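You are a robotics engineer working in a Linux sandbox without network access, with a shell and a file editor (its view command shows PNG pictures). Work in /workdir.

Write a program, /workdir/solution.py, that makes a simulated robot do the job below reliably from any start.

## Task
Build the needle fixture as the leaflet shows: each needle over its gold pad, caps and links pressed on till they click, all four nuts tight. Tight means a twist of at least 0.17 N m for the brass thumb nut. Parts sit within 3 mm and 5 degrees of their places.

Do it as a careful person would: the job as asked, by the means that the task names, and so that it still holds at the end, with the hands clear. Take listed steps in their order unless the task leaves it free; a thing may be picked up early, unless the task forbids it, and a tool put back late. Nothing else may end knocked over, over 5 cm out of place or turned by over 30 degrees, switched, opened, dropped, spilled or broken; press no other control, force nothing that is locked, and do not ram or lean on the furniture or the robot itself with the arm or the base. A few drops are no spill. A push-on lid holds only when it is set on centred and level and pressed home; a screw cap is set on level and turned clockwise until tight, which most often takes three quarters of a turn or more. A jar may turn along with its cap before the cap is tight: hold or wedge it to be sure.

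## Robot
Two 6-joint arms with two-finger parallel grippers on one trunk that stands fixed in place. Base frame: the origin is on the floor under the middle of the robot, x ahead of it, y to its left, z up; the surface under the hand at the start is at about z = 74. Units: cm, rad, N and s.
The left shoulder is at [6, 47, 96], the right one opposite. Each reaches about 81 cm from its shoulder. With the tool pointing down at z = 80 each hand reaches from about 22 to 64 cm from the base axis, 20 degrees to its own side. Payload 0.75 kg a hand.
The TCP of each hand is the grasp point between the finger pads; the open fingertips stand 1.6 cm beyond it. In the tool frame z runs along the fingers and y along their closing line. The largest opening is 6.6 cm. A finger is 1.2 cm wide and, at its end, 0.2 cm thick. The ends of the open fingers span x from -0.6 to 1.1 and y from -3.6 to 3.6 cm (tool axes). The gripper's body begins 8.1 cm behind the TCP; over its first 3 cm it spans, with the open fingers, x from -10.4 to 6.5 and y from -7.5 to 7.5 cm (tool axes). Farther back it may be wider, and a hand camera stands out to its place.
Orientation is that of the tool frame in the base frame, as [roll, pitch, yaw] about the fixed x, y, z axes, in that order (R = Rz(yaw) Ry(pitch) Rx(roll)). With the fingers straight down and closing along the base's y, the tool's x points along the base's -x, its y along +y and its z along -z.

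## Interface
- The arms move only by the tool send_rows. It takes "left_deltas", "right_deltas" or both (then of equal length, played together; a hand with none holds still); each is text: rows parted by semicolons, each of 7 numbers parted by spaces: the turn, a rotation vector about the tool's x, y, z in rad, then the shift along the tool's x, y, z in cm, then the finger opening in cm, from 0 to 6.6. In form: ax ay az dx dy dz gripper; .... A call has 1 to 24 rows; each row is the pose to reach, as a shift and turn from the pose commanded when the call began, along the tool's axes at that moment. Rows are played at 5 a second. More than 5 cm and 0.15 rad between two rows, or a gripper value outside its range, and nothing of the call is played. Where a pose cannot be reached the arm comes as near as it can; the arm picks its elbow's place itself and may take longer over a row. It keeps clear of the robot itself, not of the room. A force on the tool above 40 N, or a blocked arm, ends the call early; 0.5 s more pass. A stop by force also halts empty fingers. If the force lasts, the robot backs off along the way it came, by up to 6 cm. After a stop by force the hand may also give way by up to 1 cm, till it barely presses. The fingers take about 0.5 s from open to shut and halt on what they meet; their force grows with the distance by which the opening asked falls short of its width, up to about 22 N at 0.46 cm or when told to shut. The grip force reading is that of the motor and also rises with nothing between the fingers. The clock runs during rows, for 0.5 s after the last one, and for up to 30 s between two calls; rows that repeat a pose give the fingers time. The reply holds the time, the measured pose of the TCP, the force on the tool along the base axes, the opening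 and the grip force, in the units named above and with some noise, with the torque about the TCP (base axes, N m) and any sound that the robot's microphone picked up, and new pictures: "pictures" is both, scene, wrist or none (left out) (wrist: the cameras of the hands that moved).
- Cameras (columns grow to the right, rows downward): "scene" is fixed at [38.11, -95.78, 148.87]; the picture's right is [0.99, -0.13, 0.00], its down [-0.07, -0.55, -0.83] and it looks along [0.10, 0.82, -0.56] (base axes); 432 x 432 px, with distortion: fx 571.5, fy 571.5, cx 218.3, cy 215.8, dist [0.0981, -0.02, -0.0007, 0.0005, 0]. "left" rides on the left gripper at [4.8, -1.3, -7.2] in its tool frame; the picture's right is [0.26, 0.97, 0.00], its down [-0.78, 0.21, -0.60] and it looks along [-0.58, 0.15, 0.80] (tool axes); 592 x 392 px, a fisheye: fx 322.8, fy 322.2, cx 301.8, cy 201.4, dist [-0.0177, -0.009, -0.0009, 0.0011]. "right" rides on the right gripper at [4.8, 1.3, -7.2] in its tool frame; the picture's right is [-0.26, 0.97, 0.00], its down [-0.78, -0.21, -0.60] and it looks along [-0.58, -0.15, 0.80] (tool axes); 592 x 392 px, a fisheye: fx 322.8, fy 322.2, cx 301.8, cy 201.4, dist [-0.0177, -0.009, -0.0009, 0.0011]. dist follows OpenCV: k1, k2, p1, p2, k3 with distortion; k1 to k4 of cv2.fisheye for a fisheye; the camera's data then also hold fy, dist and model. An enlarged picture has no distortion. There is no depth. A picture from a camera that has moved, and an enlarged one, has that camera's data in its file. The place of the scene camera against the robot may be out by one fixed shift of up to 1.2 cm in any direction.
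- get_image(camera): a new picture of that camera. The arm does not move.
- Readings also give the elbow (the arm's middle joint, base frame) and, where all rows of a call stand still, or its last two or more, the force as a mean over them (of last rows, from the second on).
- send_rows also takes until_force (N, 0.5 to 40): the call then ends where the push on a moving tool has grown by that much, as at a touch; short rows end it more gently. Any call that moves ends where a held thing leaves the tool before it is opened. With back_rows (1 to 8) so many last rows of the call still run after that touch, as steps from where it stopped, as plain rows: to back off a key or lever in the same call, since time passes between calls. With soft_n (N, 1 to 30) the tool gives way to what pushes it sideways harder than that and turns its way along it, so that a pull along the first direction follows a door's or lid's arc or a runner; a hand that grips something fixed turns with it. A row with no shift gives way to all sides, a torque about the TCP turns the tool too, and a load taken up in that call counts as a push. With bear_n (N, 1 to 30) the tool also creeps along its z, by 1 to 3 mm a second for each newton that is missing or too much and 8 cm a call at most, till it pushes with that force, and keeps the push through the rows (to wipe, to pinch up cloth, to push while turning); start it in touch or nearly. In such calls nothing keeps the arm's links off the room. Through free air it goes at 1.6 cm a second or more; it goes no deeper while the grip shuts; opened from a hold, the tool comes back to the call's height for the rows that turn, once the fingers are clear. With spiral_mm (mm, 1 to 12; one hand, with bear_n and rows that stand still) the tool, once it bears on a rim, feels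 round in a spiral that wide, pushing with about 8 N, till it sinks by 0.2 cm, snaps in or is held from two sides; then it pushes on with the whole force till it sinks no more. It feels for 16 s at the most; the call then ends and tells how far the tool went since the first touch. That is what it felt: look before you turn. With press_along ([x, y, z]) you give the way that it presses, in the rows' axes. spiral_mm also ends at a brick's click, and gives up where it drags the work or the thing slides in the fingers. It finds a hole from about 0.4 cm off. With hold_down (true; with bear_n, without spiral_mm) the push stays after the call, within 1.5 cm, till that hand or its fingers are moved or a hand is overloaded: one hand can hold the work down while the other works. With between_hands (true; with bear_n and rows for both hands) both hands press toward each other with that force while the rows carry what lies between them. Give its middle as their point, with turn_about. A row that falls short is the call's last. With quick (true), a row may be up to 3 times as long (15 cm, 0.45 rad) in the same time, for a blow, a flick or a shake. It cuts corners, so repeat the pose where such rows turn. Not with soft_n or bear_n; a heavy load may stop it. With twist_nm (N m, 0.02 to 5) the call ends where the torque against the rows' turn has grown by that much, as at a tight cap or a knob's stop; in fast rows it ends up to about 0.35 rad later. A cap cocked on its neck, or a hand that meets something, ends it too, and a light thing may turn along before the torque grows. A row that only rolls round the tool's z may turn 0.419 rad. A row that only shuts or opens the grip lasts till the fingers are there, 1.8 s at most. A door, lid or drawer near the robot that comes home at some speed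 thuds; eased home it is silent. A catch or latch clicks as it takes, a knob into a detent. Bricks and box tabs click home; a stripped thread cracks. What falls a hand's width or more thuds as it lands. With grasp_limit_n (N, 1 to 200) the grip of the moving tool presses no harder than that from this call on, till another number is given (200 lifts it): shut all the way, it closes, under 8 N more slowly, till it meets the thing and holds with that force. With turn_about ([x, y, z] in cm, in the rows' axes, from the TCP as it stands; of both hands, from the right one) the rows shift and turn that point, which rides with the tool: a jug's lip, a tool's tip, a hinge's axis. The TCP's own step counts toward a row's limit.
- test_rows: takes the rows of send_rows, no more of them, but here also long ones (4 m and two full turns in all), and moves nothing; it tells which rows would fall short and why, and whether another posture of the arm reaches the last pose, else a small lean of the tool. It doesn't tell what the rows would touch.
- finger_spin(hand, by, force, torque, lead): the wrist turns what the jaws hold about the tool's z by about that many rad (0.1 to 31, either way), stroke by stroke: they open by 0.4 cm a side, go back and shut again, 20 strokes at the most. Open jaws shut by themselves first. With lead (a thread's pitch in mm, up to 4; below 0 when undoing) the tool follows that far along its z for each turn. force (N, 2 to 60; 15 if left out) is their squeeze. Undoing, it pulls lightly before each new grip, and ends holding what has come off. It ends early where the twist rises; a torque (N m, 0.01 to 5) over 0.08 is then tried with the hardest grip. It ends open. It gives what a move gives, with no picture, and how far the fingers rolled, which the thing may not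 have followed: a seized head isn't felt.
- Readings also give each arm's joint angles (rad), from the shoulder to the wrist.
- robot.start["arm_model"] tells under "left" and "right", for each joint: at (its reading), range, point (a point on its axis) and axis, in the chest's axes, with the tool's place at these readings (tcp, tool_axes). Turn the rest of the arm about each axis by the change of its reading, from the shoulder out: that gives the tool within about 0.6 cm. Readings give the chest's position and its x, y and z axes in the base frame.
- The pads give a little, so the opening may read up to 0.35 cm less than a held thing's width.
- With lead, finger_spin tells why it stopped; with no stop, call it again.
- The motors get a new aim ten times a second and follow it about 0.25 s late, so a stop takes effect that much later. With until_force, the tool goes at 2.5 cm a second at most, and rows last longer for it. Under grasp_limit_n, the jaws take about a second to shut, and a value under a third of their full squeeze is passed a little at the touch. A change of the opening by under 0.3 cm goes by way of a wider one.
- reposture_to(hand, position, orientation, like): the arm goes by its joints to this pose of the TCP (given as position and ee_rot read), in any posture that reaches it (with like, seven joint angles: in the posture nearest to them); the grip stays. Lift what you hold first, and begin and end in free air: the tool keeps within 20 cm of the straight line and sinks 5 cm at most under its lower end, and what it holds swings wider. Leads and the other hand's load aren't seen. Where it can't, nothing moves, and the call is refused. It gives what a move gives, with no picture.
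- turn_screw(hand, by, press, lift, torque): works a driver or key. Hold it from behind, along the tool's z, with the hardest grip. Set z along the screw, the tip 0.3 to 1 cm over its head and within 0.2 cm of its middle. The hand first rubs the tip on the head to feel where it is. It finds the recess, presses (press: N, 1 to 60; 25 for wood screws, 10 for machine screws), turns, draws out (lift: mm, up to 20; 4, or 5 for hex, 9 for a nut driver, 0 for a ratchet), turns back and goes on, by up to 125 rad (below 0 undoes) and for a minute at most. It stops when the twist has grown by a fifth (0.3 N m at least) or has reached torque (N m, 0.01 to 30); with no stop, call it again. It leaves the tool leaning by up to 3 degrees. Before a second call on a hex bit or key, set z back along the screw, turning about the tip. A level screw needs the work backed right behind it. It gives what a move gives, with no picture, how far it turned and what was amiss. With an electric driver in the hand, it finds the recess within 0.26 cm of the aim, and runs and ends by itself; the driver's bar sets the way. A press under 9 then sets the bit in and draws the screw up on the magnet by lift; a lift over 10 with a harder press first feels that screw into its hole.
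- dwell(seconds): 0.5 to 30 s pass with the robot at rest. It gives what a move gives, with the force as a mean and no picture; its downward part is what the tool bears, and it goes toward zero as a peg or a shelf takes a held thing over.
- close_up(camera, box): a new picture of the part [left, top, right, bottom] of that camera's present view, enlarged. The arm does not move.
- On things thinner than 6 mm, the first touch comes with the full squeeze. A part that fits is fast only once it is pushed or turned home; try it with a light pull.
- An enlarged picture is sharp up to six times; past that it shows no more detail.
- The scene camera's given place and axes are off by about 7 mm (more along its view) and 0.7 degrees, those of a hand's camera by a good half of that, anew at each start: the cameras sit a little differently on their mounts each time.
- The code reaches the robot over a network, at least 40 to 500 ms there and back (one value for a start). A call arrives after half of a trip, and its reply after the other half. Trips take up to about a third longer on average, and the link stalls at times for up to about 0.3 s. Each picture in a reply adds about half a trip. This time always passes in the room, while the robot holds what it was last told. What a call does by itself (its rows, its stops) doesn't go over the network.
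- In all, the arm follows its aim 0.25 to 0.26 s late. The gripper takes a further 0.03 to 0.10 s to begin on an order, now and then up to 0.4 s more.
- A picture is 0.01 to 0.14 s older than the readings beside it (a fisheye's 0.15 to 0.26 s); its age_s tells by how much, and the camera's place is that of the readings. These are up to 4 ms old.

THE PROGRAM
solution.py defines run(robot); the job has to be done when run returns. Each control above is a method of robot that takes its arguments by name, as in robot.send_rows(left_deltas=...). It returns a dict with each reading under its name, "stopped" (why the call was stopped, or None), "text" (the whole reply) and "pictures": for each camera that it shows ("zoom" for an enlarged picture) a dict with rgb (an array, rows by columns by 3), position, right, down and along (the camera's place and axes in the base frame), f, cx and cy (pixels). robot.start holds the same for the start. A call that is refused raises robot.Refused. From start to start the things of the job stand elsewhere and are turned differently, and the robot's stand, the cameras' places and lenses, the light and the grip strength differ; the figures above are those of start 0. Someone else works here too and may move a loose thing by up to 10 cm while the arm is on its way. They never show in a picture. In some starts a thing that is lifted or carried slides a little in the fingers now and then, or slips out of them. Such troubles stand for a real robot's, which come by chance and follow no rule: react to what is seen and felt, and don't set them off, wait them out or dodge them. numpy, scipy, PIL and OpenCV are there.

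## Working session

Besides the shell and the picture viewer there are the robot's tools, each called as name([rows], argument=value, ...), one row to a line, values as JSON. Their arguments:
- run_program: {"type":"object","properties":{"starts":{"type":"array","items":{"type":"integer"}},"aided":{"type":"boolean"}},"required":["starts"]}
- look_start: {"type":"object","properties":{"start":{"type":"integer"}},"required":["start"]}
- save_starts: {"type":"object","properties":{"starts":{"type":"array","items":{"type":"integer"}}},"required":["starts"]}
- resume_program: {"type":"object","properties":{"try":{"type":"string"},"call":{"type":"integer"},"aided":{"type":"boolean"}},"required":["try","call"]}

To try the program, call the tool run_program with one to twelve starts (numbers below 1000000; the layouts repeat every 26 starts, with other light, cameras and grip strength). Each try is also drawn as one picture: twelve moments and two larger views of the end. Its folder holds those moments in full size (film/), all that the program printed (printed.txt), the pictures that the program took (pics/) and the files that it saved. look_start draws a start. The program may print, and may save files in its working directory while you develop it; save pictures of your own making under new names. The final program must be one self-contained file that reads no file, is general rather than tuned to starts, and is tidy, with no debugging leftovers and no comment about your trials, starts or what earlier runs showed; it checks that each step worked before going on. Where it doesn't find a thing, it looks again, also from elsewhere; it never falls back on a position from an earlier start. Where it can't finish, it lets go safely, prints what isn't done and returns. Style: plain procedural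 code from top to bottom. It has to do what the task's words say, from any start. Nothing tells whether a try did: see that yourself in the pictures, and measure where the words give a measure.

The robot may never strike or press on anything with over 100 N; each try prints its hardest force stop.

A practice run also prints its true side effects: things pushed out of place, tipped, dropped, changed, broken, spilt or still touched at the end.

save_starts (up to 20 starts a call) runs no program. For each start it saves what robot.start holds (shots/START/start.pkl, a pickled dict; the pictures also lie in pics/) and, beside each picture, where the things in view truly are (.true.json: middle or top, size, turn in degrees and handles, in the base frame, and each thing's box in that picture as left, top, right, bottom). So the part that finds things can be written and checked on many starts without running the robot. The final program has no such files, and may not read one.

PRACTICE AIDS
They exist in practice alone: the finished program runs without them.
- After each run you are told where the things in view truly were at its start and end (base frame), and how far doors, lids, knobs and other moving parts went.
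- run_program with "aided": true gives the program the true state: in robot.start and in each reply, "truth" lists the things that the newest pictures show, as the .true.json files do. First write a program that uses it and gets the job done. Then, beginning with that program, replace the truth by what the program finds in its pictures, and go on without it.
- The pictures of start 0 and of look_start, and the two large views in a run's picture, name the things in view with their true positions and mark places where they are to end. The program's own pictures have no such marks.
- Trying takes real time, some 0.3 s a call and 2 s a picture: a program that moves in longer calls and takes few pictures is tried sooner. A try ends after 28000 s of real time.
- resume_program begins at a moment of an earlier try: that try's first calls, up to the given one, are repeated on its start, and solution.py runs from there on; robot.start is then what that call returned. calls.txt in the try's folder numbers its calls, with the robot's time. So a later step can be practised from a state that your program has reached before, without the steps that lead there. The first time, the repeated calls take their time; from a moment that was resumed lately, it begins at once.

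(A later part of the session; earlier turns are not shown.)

```bash
cd /workdir; wc -l src/*; ls runs | tail -15; cat src/70_carry*
```

```text
    63 src/00_head.py
    42 src/03_parts.py
    59 src/04_steps.py
    19 src/05_dots.py
    86 src/10_geom.py
   193 src/20_arm.py
   139 src/30_camera.py
   171 src/40_calibrate.py
   170 src/45_start.py
   402 src/50_shapes.py
    96 src/55_map.py
   224 src/57_stock.py
   256 src/60_plan.py
   193 src/70_carry.py
   273 src/75_fit.py
   145 src/80_drag.py
   100 src/90_run.py
  2631 total
032_start123
032_start125
032_start128
033_start113
033_start124
033_start127
033_start128
033_start130
033_start132
033_start134
033_start136
033_start138
033_start140
033_start142
033_start144


# ---------------------------------------------------------------- taking and setting down

def miss_of(arm, tip):
    return (tip - true_tip(arm))[:3, 3]


def set_grip(robot, arm, opening):
    """Opens or shuts the fingers gently, with the arm at rest."""
    for _ in range(3):
        grips = np.linspace(arm["width"], opening, int(abs(opening - arm["width"]) / 0.6) + 2)[1:].tolist() + [opening]
        if not send(robot, arm, np.zeros((len(grips), 6)), np.clip(grips, 0, OPEN)):
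            return
    raise RuntimeError("the fingers were stopped")


def vantage(arm, tip, back, shift):
    """A place behind tip from which the camera sees what lies there."""
    places = [tip @ frame((share * shift, 0, -back)) for share in (1, 0.5, 0)]
    return next((place for place in places if margin_of(arm, joints_for(arm, place)) > -0.05), places[-1])


def holding(arm):
    return arm["held"] is not None and arm["width"] > max(0.15, arm["held"]["grip"]["width"] - 0.7)


def held_part(arm):
    return dict(arm["held"], pose=true_tip(arm) @ arm["held"]["pose"])


def between_pads(grip, pose):
    """The pose nearest to this one that a part can have between the shut fingers."""
    nominal = inv(grip["frame"])[:3, :3]
    axes = np.array([[0, 1, 0], nominal @ grip["swivel"]])
    pitch, swivel = axes * (rot_vector(pose[:3, :3] @ nominal.T) @ np.linalg.pinv(axes))[:, None]
    touch = np.clip(apply(pose, grip["touch"]), [-9, -0.07, -9], [9, 0.07, 9])
    return frame(touch, rot(pitch) @ rot(swivel) @ nominal) @ frame(-grip["touch"])


def close_on(robot, arm, tip, grip):
    """Comes down along the fingers to tip and shuts them; backs off and tells if that went wrong."""
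    glide(robot, arm, backed(tip, 1.8), 0.8, grip["opening"])
    glide(robot, arm, shifted(tip, miss_of(arm, backed(tip, 1.8)) * [0.5, 0.5, 0]), 0.5)
    note("  at grip", (miss_of(arm, tip) @ tip[:3, :3]).round(2))  #D
    if miss_of(arm, tip) @ tip[:3, 2] < 0.45:
        set_grip(robot, arm, 0.0)
        note("  shut %.2f of %.2f" % (arm["width"], grip["width"]))  #D
        if max(0.15, grip["width"] - 0.55) < arm["width"] < grip["span"] + 0.35:
            return True
        set_grip(robot, arm, grip["opening"])
    glide(robot, arm, backed(true_tip(arm), 4.0))
    return False


def let_go(robot, arm, opening):
    arm["held"] = None
    set_grip(robot, arm, opening)
    glide(robot, arm, backed(true_tip(arm), 3.0), 1.0)


def take(robot, bench, arm, part, grip):
    """Looks at a part from over it, grips it and lifts it."""
    kind, shape, planned = part["kind"], SHAPES[part["kind"]], part["pose"] @ grip["approach"]
    TAG[0] = "take " + kind  #D
    note("take", kind, arm["side"], place_of(part).round(1), "lean %.0f" % np.degrees(np.pi - lean_of(planned)), "x %.1f w %.2f span %.2f cost %.1f" % (grip["touch"][0], grip["width"], grip["span"], grip["cost"]))  #D
    call_on(robot, bench, arm)
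    bench["missed"].append(planned)
    behind = apply(inv(grip["approach"]), body_of(shape))[:, 0].max()
    move_over(robot, arm, vantage(arm, planned, 8.0, max(0.0, behind - 2.5)), OPEN)
    view = dict(look_at(robot, arm, part, 1.8), least=0.6)
    loose = "arm" in kind or over_plate(bench["plate"], place_of(part))
    guesses = [shifted(part["pose"], [x, y, 0]) for x, y in ((0, 0), (0.7, 0), (-0.7, 0), (0, 0.7), (0, -0.7))]
    pose = make_out([view], kind, guesses, 0.3, *((0.1, 0.02) if loose else ()))
    merit = merit_of([view], kind, pose)
    LOG[view["n"]]["fit"] = (kind, pose)  #D
    note("  seen #%d %.2f" % (view["n"], merit), (place_of(dict(part, pose=pose)) - place_of(part)).round(2), np.degrees(rot_vector(pose[:3, :3] @ part["pose"][:3, :3].T)).round(1))  #D
    least = np.clip(part.get("weakest", 1.0) - 0.7 - 0.6 * planned[2, 2], 0.3, 0.48)
    if merit < least or ("arm" in kind and wrong_way_up(view, shape, pose)):
        lose(bench, part)
        raise RuntimeError("the %s doesn't lie as it did" % kind)
    part["pose"] = pose
    tip = off_table(pose @ grip["approach"], grip)[0]
    glide(robot, arm, backed(tip, 6.0))
    if not close_on(robot, arm, tip, grip):
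        part["misses"] = part.get("misses", 0) + 1
        if part["misses"] == 2:
            if merit < SURE:
                bench["tried"].append((kind, place_of(part)))
            lose(bench, part)
        raise RuntimeError("the fingers didn't get hold of the %s" % kind)
    held = between_pads(grip, inv(true_tip(arm)) @ pose)
    held[1, 3] -= apply(held, grip["touch"])[1]
    arm["held"] = {"kind": kind, "pose": held, "grip": grip}
    bench["parts"] = others_than(bench, part)
    glide(robot, arm, raised(true_tip(arm), 2.5), 1.0)
    if not holding(arm):
        raise RuntimeError("the %s slipped out" % kind)
    bench["missed"].pop()


def carry(robot, bench, arm, tip):
    """Takes the held part to tip; a round one is kept low, since it rolls away after a long fall."""
    things = heights(on_base(bench, bench["plate"]) + shapes_of(bench["parts"]))
    tops = widened(np.maximum(things.clip(2.0) + 1.3, bench["clutter"] + 1.0), 3.0)
    move_over(robot, arm, tip, None, None if SHAPES[arm["held"]["kind"]]["period"] else tops)


def check_held(arm, view):
    """Measures where the held part sits in the fingers, as it may have slid; gives the share of its edges seen."""
    if not holding(arm):
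        raise RuntimeError("the %s slipped out" % arm["held"]["kind"])
    shape, before, grip = SHAPES[arm["held"]["kind"]], arm["held"]["pose"], arm["held"]["grip"]
    own = dict(seen_from(view, inv(arm["tip"])), least=0.25)
    cuts = cuts_around([own], shape, before, 1.0, np.clip(110 / radius_of(shape), 20, 45))
    axes = np.array([[0, 1, 0], before[:3, :3] @ grip["swivel"]])
    motions = np.r_[np.eye(6)[:3], np.c_[np.cross(axes, before[:3, :3] @ (middle_of(shape) - grip["touch"])), axes]]
    fits = []
    for slide, spread, doubt in SLIDES:
        search = np.array(spread)[:, None] * motions
        rough = hunt(cuts, shape, shifted(before, [0, 0, slide]), search)
        pose = between_pads(grip, fit(cuts, shape, rough, rough, 2 * search))
        slid = abs(apply(pose - before, grip["touch"])[2])
        fits.append((rate(cuts, shape, pose)[0] - doubt - 0.15 * slid, pose))
    share, pose = max(fits, key=lambda item: item[0])
    LOG[view["n"]]["fit"] = (arm["held"]["kind"], view["frame"] @ arm["tip"] @ pose)  #D
    note("  in hand #%d" % view["n"], np.array([f[0] for f in fits]).round(2), "w %.2f" % arm["width"], np.r_[(apply(pose, grip["touch"]) - apply(inv(grip["frame"]), grip["touch"])).round(2), np.degrees(rot_vector(pose[:3, :3] @ grip["frame"][:3, :3])).round(1)])  #D
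    if share > 0.35:
        arm["held"]["pose"] = pose
    return share


def laying(arm, pose):
    """The fingertips' frame that lays the held part at pose, or as near to that as the hand may lean."""
    held = arm["held"]
    tip = pose @ inv(held["pose"])
    if steep_enough(tip):
        return tip
    tip = pose @ held["grip"]["frame"]
    return raised(tip, TABLE - apply(tip @ held["pose"], body_of(SHAPES[held["kind"]]))[:, 2].min())


def set_down(robot, bench, arm):
    """Sets what the arm holds on a free place of the table, and tips it over there if it is to be righted."""
    kind, grip = arm["held"]["kind"], arm["held"]["grip"]
    TAG[0] = "put " + kind  #D
    way = best_put(bench, arm, held_part(arm), np.array([grip]), np.zeros(1))
    pose = way[2]
    if pose is None:
        raise RuntimeError("no room to set the %s down" % kind)
    note("put", kind, pose[:3, 3].round(1), "lean %.0f cost %.1f" % (np.degrees(lean_of(pose)), way[0]))  #D
    carry(robot, bench, arm, raised(laying(arm, pose), 3.0))
    check_held(arm, look_at(robot, arm, held_part(arm), 1.0))
    tip = laying(arm, pose)
    glide(robot, arm, raised(tip, -0.05), 0.5)
    note("  down", miss_of(arm, tip).round(2))  #D
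    if miss_of(arm, tip)[2] < -0.8:
        bench["reserved"] = bench["reserved"] | (heights(shapes_of([held_part(arm)])) > 0)
        raise RuntimeError("something lies where the %s was to go" % kind)
    part = {"kind": kind, "pose": shifted(pose, -miss_of(arm, tip) * [1, 1, 0])}
    bench["parts"].append(part)
    if lean_of(pose) > 0.2:
        lose(bench, part)
    if tipping(pose @ grip["frame"]):
        arm["held"] = None
        set_grip(robot, arm, grip["width"] + 0.5)
        glide(robot, arm, drawn_aside(tip), 0.3)
    else:
        let_go(robot, arm, min(grip["opening"], arm["width"] + 1.6))


def free_hands(robot, bench):
    """Sets down what a hand still holds, or notes where it was lost."""
    for arm in bench["arms"]:
        if arm["held"]:
            set_grip(robot, arm, 0.0)
        if holding(arm):
            set_down(robot, bench, arm)
        elif arm["held"]:
            lose(bench, held_part(arm))
            arm["held"] = None


def relay(robot, bench, part):
    """Takes a part to a place from which it is easier to go on."""
    part = lying_on(bench, part) or part
    _, arm, grip = relay_way(bench, part)
    note("relay cost %.1f" % _)  #D
    if grip is None:
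        lose(bench, part)
        raise RuntimeError("no way to move the %s" % part["kind"])
    take(robot, bench, arm, part, grip)
    set_down(robot, bench, arm)
```

```bash
cd /workdir; cat src/75_fit* src/90_run*
```

```text
# ---------------------------------------------------------------- fitting a part

def sight_base(robot, bench, arm, around):
    """A view of the base round a point, and the base's frame as that view shows it."""
    inward = (bench["plate"][:3, 3] - around) * [0.25, 0.25, 0]
    for radius, rough in ((6.0, False), (11.0, False), (11.0, True)):
        if not rough:
            view = look(robot, arm, np.r_[box_round(around, radius - 1.0), box_round(around + inward, radius)])
        sight = sight_plate(view, bench["plate"], rough)
        if sight is not None:
            seen = view["frame"] @ inv(sight["frame"])
            note("  dots #%d %d" % (view["n"], sight["count"]), (apply(seen @ inv(bench["plate"]), around) - around).round(2), np.degrees(rot_vector(seen[:3, :3] @ bench["plate"][:3, :3].T)).round(1))  #D
            if lean_of(seen) < 0.06:
                bench["plate"] = bench["planned plate"] = flat_frame(seen[0, 3], seen[1, 3], PLATE_TOP, yaw_of(seen))
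                return view, seen
    bench["base lost"] = True
    raise RuntimeError("the base isn't where it was")


def aim_at(robot, bench, arm, goal):
    """Sees the base and the held part in one picture; gives the fingertips' frame with the part at its goal."""
    view, seen = sight_base(robot, bench, arm, place_of(held_part(arm)))
    if check_held(arm, view) < 0.35:
        raise RuntimeError("the %s sits askew in the fingers" % arm["held"]["kind"])
    return seen @ goal @ inv(arm["held"]["pose"])


def settle(robot, arm, tip, offset):
    """Comes down on tip in stages, each making up for the miss of the last; gives the offset that it takes."""
    for _ in range(2):
        glide(robot, arm, raised(shifted(tip, offset), 1.0))
        for height in (0.5, 0.0):
            glide(robot, arm, raised(shifted(tip, offset), height), 0.5)
            miss = miss_of(arm, tip) * [1, 1, 0]
            note("    settle", miss_of(arm, raised(tip, height)).round(2))  #D
            offset = np.clip(offset + 0.5 * miss, -0.4, 0.4)
        if np.linalg.norm(miss) < 0.1:
            break
    return offset


def wiggle(robot, arm, tip, size, turn):
    """Feels round tip in a spiral, pressing lightly."""
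    path = []
    for t in np.linspace(0, 1, 21)[1:]:
        shift = size * np.sqrt(t) * np.array([np.cos(15 * t), np.sin(15 * t), 0]) * (t < 1)
        pose = frame(tip[:3, 3] + shift, rot_z(turn * np.sin(3 * np.pi * t)) @ tip[:3, :3])
        path.append(joints_for(arm, pose, arm["q"]))
    follow(robot, arm, path)


def sink_to(robot, arm, tip, offset, height, feel):
    """Lowers the held part to a height over its goal, feeling round if asked; tells whether it got there."""
    glide(robot, arm, raised(shifted(tip, offset), height), 0.4)
    note("    sink to %.2f" % height, (-miss_of(arm, tip)).round(2), st(arm))  #D
    if -miss_of(arm, tip)[2] > height + 0.3 and feel:
        turn = 0.035 if SHAPES[arm["held"]["kind"]]["period"] else 0.0
        wiggle(robot, arm, raised(shifted(tip, offset), height), 0.3, turn)
        note("    wiggled", (-miss_of(arm, tip)).round(2), st(arm))  #D
    return -miss_of(arm, tip)[2] < height + 0.3


def press(robot, arm, tip):
    """Presses straight down toward tip, harder and harder, till a click is heard or the hand slips past it."""
    for force in (8, 14, 19, 23, 27, 31):
        miss = miss_of(arm, tip)
        if not arm["clicked"] and miss[2] < 0.55 and np.linalg.norm(miss[:2]) < 0.45:
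            q = joints_for(arm, raised(tip, -miss[2]), arm["q"])
            J = forward(arm, q)[1]
            way = np.sign(np.linalg.solve(J, [0, 0, -1, 0, 0, 0])) * [0, 1, 1, 0, 0, 0]
            play(robot, arm, [lead(arm, q, way) - J[2] * force / STIFFNESS] * 3)
            note("    press", force, (-miss_of(arm, tip)).round(2), st(arm))  #D
    play(robot, arm, [lead(arm, arm["q"], 0)] * 2)


def push_home(robot, arm, step, tip, offset, misses, refits):
    """Takes the held part from over its place down into it; tells whether it may be let go there."""
    kind, _, entry = step
    if kind == "nut":
        return sink_to(robot, arm, tip, offset, 0.45, False) or -miss_of(arm, tip)[2] < 0.9
    if kind == "board":
        sink_to(robot, arm, tip, offset, -0.2, False)
        wiggle(robot, arm, raised(shifted(tip, offset), -0.3), 0.4, 0.03)
        note("    wiggled", (-miss_of(arm, tip)).round(2), st(arm))  #D
        return -miss_of(arm, tip)[2] < 0.2
    if not sink_to(robot, arm, tip, offset, entry - 0.6, misses > 0):
        return False
    if kind in SNAPS:
        press(robot, arm, shifted(tip, miss_of(arm, tip) * [-0.5, -0.5, 0]))
        return arm["clicked"] or (misses * refits > 0 and np.linalg.norm(miss_of(arm, tip) * [2, 2, 1]) < 0.6)
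    offset = (offset - miss_of(arm, tip) * [1, 1, 0]) / 2
    for depth in (1.3, 2.1) if kind == "pillar" else (1.3,):
        if not sink_to(robot, arm, tip, offset, entry - depth, True):
            return False
    return sink_to(robot, arm, tip, offset, -0.05, kind != "pillar") or kind == "pillar"


def insert(robot, bench, arm, step):
    """Puts the held part in its place, and leaves the fingers on it."""
    kind, goal, entry = step
    TAG[0] = "fit " + kind  #D
    costs = site_costs(bench, arm, step, np.array([arm["held"]["grip"]]), bench["plate"])[:, 0]
    if not np.isfinite(costs.min()):
        raise RuntimeError("the %s can't be fitted as it is held" % kind)
    goal, as_taken = flat_frame(*goal) @ turns_of(kind)[costs.argmin()], arm["held"]["pose"]
    carry(robot, bench, arm, lifted(bench["plate"] @ goal @ inv(as_taken)))
    tip, offset, misses = aim_at(robot, bench, arm, goal), np.zeros(3), 0
    arm["clicked"] = False
    for attempt in range(7):
        offset = settle(robot, arm, raised(tip, entry + 0.45), offset)
        tip = aim_at(robot, bench, arm, goal)
        note("  off", (-miss_of(arm, tip)).round(2))  #D
        if np.linalg.norm(miss_of(arm, tip)[:2]) < 0.12 + 0.03 * attempt:
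            if push_home(robot, arm, step, tip, offset, misses, bench["refits"]):
                return tip
            misses += 1
            glide(robot, arm, raised(true_tip(arm), entry + 1.5 + miss_of(arm, tip)[2]), 1.0)
            if misses == 4:
                break
            if misses == 2:
                arm["held"]["pose"] = as_taken
            tip = aim_at(robot, bench, arm, goal)
    bench["refits"] += 1
    raise RuntimeError("the %s won't go in" % kind)


def roll_to(robot, arm, angle, grip, stride=0.41, **options):
    """Sets the grip, then rolls the wrist alone; gives the reason if that stopped early."""
    by = angle + arm["sign"] * arm["q"][5]
    count = int(abs(by) / stride) + 1
    steps = [np.r_[0, 0, 0, 0, 0, by * min(1, i / count)] for i in range(count + 2)]
    return send(robot, arm, steps, [grip] * len(steps), **options)


def grip_nut(robot, arm, point):
    """Turns the wrist back, brings its axis over a stud and the fingertips to point, and shuts them on the nut."""
    if roll_to(robot, arm, -2.75, 3.3):
        return False
    wrist = inv(step_frame(arm["errors"][6:12]) @ arm["mount"] @ arm["tip"])
    off_axis = wrist[:3, 2] * wrist[2, 3] / wrist[2, 2] - wrist[:3, 3]
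    tip = hand_frame(point, yaw_of(true_tip(arm)) + np.pi) @ frame(off_axis)
    note("    regrip", (-miss_of(arm, tip)).round(2))  #D
    if np.linalg.norm(miss_of(arm, tip) * [1, 1, 0.7]) > 0.28:
        settle(robot, arm, tip, np.zeros(3))
    play(robot, arm, [lead(arm, joints_for(arm, tip, arm["q"]), 0)] * 3, 0.0)
    note("        ->", (-miss_of(arm, tip)).round(2), st(arm))  #D
    return arm["width"] > 1.9 and np.linalg.norm(miss_of(arm, tip)) < 0.65


def stroke(robot, arm, angle, stride, twist):
    """Turns the nut in the fingers till the wrist is at angle; tells whether the twist rose by that much first."""
    stopped = roll_to(robot, arm, angle, 0.0, stride, twist_nm=twist)
    note("    stroke %.2f q5 %.2f z %.2f" % (stride, arm["q"][5], true_tip(arm)[2, 3] - PLATE_TOP), st(arm))  #D
    return "torque" in (stopped or "")


def screw_down(robot, arm, point):
    """Turns the nut in the fingers down in quick strokes and tight in a slow one; tells whether it came tight."""
    seated, stops = False, 0
    for _ in range(22):
        if seated and (stroke(robot, arm, -1.8, 0.1, NUT_TWIST) or stops == 4):
            return True
        seated = not seated and stroke(robot, arm, 2.75, 0.41, 0.1)
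        stops += seated
        if not grip_nut(robot, arm, point):
            return False
    return False


def along_stud(view, seat):
    """The merit and the pose of a pillar that hangs on its stud somewhere over its seat."""
    poses = [make_out([view], "pillar", [raised(seat, height)], 0.1, 0.15) for height in np.arange(0.5, 4.0, 0.5)]
    return max([(merit_of([view], "pillar", pose), pose) for pose in poses], key=lambda item: item[0])


def in_place(robot, bench, arm, step):
    """Looks from above whether a part sits where it belongs; one that is seen beside its place is loose again."""
    kind, goal, _ = step
    TAG[0] = "check " + kind  #D
    part = {"kind": kind, "pose": bench["plate"] @ flat_frame(*goal), "merit": 0.0, "weakest": 0.5}
    allowed = np.array([0.2, 0.14, 0.04]) + 0.03 * bench["refits"] if kind == "board" else np.array([0.25, 0.25, 0.06])
    wanted = 2 if kind in SNAPS else 1
    for lean, roll in ((0.0, 0.0), (0.25, 0.35), (0.1, -0.35)):
        view_from(robot, arm, place_of(part), 19, 0.3, lean, 0.0, roll)
        view, seen = sight_base(robot, bench, arm, place_of(part))
        view["least"] = 0.5
        depth = 0.2 if kind == "nut" and not bench["placed"]["fast"] else 0.0
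        pose = make_out([view], kind, [seen @ flat_frame(*goal)], 0.15, depth)
        off, merit = frame_step(inv(seen @ flat_frame(*goal)) @ pose), merit_of([view], kind, pose)
        LOG[view["n"]]["fit"] = (kind, pose)  #D
        note("  check #%d %.2f" % (view["n"], merit), off[:3].round(2), np.degrees(off[3:]).round(1), truth_of(robot, kind))  #D
        if "arm" in kind and wrong_way_up(view, SHAPES[kind], pose):
            pose = rolled(pose, np.pi)
        elif merit > 0.4 and (np.abs(off[[0, 1, 5]]) < allowed).all():
            wanted -= 1
        elif kind == "pillar":
            merit, pose = along_stud(view, seen @ flat_frame(*goal))
        if not wanted:
            return True
        if merit > part["merit"]:
            part.update(pose=pose, merit=merit)
    if part["merit"] > LIKELY:
        bench["parts"].append(part)
    else:
        lose(bench, part)
    return False


def press_on_top(robot, bench, arm, step):
    """Presses on a part that stands in its place with the shut fingertips; tells whether it clicked."""
    kind, goal, _ = step
    top = apply(bench["plate"] @ flat_frame(*goal), [0, 0, body_of(SHAPES[kind])[:, 2].max()])
    tip = hand_frame(top, heading_to(arm, top))
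    arm["clicked"] = False
    move_over(robot, arm, raised(tip, 2.5), 0.0)
    settle(robot, arm, raised(tip, 0.9), np.zeros(3))
    press(robot, arm, tip)
    glide(robot, arm, raised(true_tip(arm), 3.0))
    return arm["clicked"]


def tighten_again(robot, bench, arm, step):
    """Takes hold of a nut that stands on its stud and screws it down; tells whether it came tight."""
    stud = apply(bench["plate"] @ flat_frame(*step[1]), [0, 0, NUT_GRIP])
    move_over(robot, arm, raised(hand_frame(stud, heading_to(arm, stud)), 3.0), 3.6)
    try:
        return grip_nut(robot, arm, stud) and screw_down(robot, arm, stud)
    finally:
        let_go(robot, arm, 3.3)


def secure(robot, bench):
    """Checks the part last put in, and presses or screws it home if it isn't yet."""
    step = kind, goal, _ = STEPS[len(bench["fitted"])]
    placed = bench["placed"]
    arm = call_on(robot, bench, nearest_arm(bench, apply(bench["plate"], goal[:3])))
    if not (kind in SNAPS and placed["fast"]) and not in_place(robot, bench, arm, step):
        bench.update(placed=None, refits=bench["refits"] + 1)
        raise RuntimeError("the %s isn't in place" % kind)
    if placed["fast"] or placed["tries"] == 3:
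        bench["fitted"].append({"kind": kind, "goal": flat_frame(*goal), "fast": placed["fast"]})
        bench.update(placed=None, refits=0)
        note("FITTED", kind, placed["fast"])  #D
    else:
        placed["tries"] += 1
        placed["fast"] = (tighten_again if kind == "nut" else press_on_top)(robot, bench, arm, step)


def fit_next(robot, bench):
    """Takes the leaflet's next part, first one that is in the way, and fits it or brings it to a better place."""
    step = kind, goal, _ = STEPS[len(bench["fitted"])]
    site = apply(bench["plate"], goal[:3])
    parts = [part for part in bench["parts"] if part["kind"] == kind]
    parts = [part for part in parts if np.linalg.norm((place_of(part) - site)[:2]) < 1.5] or parts
    if not parts:
        if not search(robot, bench, kind, True):
            raise LookupError("no %s is to be found" % kind)
        return
    _, arm, grip, part = min([direct_way(bench, part, step) + (part,) for part in parts], key=lambda way: way[0])
    note("direct %s %.1f" % (kind, _))  #D
    if grip is None or lying_on(bench, part):
        relay(robot, bench, part)
        return
    take(robot, bench, arm, part, grip)
    tip = insert(robot, bench, arm, step)
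    stud = apply(tip @ arm["held"]["pose"], [0, 0, NUT_GRIP])
    bench["placed"], arm["held"] = {"fast": False, "tries": 0}, None
    try:
        bench["placed"]["fast"] = screw_down(robot, arm, stud) if kind == "nut" else kind not in SNAPS or arm["clicked"]
    finally:
        let_go(robot, arm, min(grip["opening"], grip["width"] + 1.2))


# ---------------------------------------------------------------- the job

def get_ready(robot, bench):
    """Measures the fingers and the arms, finds the base and takes stock of the parts."""
    arms = bench["arms"]
    measured = [measure_fingers(arm, start_view(robot, arm)) for arm in arms]
    views = [scene_view(robot.start["pictures"]["scene"])] + [start_view(robot, arm) for arm in arms]
    for arm in arms:
        take_command(robot, arm, joints_for(arm, home_of(arm)))
    plate = find_plate(views + [scene_view(robot.get_image(camera="scene")["pictures"]["scene"])], AHEAD)
    ahead = AHEAD if plate is None else plate[:3, 3]
    for arm, done in zip(arms, measured):
        backdrop = ahead + [-8, 16 * arm["sign"], 0]
        for turn in (0.0, 0.4, -0.4):
            if not done and view_from(robot, call_on(robot, bench, arm), backdrop, 22, 0.4, 0, turn):
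                done = measure_fingers(arm, look(robot, arm))
                note("fingers again", done)  #D
    find_base(robot, bench, arms[0], ahead)
    for arm in arms:
        views = calibrate(robot, bench, call_on(robot, bench, arm), arm is arms[0], 7)
        note("calibrated", arm["side"], len(views), bench["plate"][:2, 3].round(1))  #D
        if len(views) < 3:
            raise LookupError("the %s camera doesn't make out the base" % arm["side"])
        arm["table"] = table_colour(views, bench["plate"])
    bench["first plate"] = bench["plate"].copy()
    survey(robot, bench, apply(bench["plate"], np.c_[SURVEY, np.zeros(len(SURVEY))]), SHAPES)
    note("stock", *["%s:%.2f" % (part["kind"].replace(" ", "_"), part["merit"]) for part in bench["parts"]])  #D
    for kind in SHAPES:
        if lacking(bench, kind):
            search(robot, bench, kind)
    snapshot(bench)  #D


def go_on(robot, bench):
    """Does the one thing that is most pressing."""
    free_hands(robot, bench)
    if bench["base lost"]:
        find_base(robot, bench, nearest_arm(bench, bench["plate"][:3, 3]), bench["plate"][:3, 3])
    elif bench["lost"]:
        search(robot, bench, bench["lost"].pop())
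    elif out_of_reach(bench, bench["plate"]) > (0.6 if len(bench["fitted"]) > 2 else 0.0) and not fits_from_afar(bench):
        bring_base(robot, bench)
    elif bench["placed"]:
        secure(robot, bench)
    else:
        fit_next(robot, bench)


def build(robot, bench):
    """Goes through the leaflet, trying again after each mishap as long as there is progress."""
    idle = 0
    while len(bench["fitted"]) < len(STEPS) and idle < (30 if len(bench["fitted"]) > 2 else 50):
        done = len(bench["fitted"])
        checkpoint(bench)  #D
        try:
            go_on(robot, bench)
        except (RuntimeError, ValueError, robot.Refused) as trouble:
            print("Trying again:", trouble)
            if "force" in str(trouble):
                bench["missed"] += bench["missed"][-1:] * 3
                idle += 3
            note("TROUBLE", trouble, traceback.format_exc() if isinstance(trouble, ValueError) else "")  #D
        idle = 0 if len(bench["fitted"]) > done else idle + 1


def stand_clear(robot, bench):
    """Lets go of whatever is held and takes both hands away."""
    for _ in range(3):
        try:
            free_hands(robot, bench)
            send_home(robot, bench["arms"])
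            return
        except (RuntimeError, ValueError, robot.Refused) as trouble:
            print("Trying again:", trouble)


def run(robot):
    cv2.setNumThreads(1)
    bench = {
        "arms": [new_arm(robot, side) for side in ("right", "left")],
        "parts": [], "fitted": [], "lost": [], "last seen": {}, "missed": [], "tried": [], "placed": None, "refits": 0,
        "plate": None,
        "free": np.zeros(MAP_SIZE, bool), "reserved": np.zeros(MAP_SIZE, bool),
        "solid": np.ones((len(LEVELS), MAP_SIZE[0] // 2, MAP_SIZE[1] // 2), bool),
    }
    BENCH.append(bench)  #D
    for arm in bench["arms"]:
        take_reply(arm, robot.start)
    try:
        get_ready(robot, bench)
        build(robot, bench)
    except (LookupError, RuntimeError, ValueError, robot.Refused) as trouble:
        print("Stopped:", trouble)
        note("STOPPED", traceback.format_exc())  #D
    stand_clear(robot, bench)
    left = [part["kind"] + " (in place, but not felt to be fast)" for part in bench["fitted"] if not part["fast"]]
    left += [kind for kind, _, _ in STEPS[len(bench["fitted"]):]]
    print("Not done: " + ", ".join(left) if left else "The fixture is built.")
```

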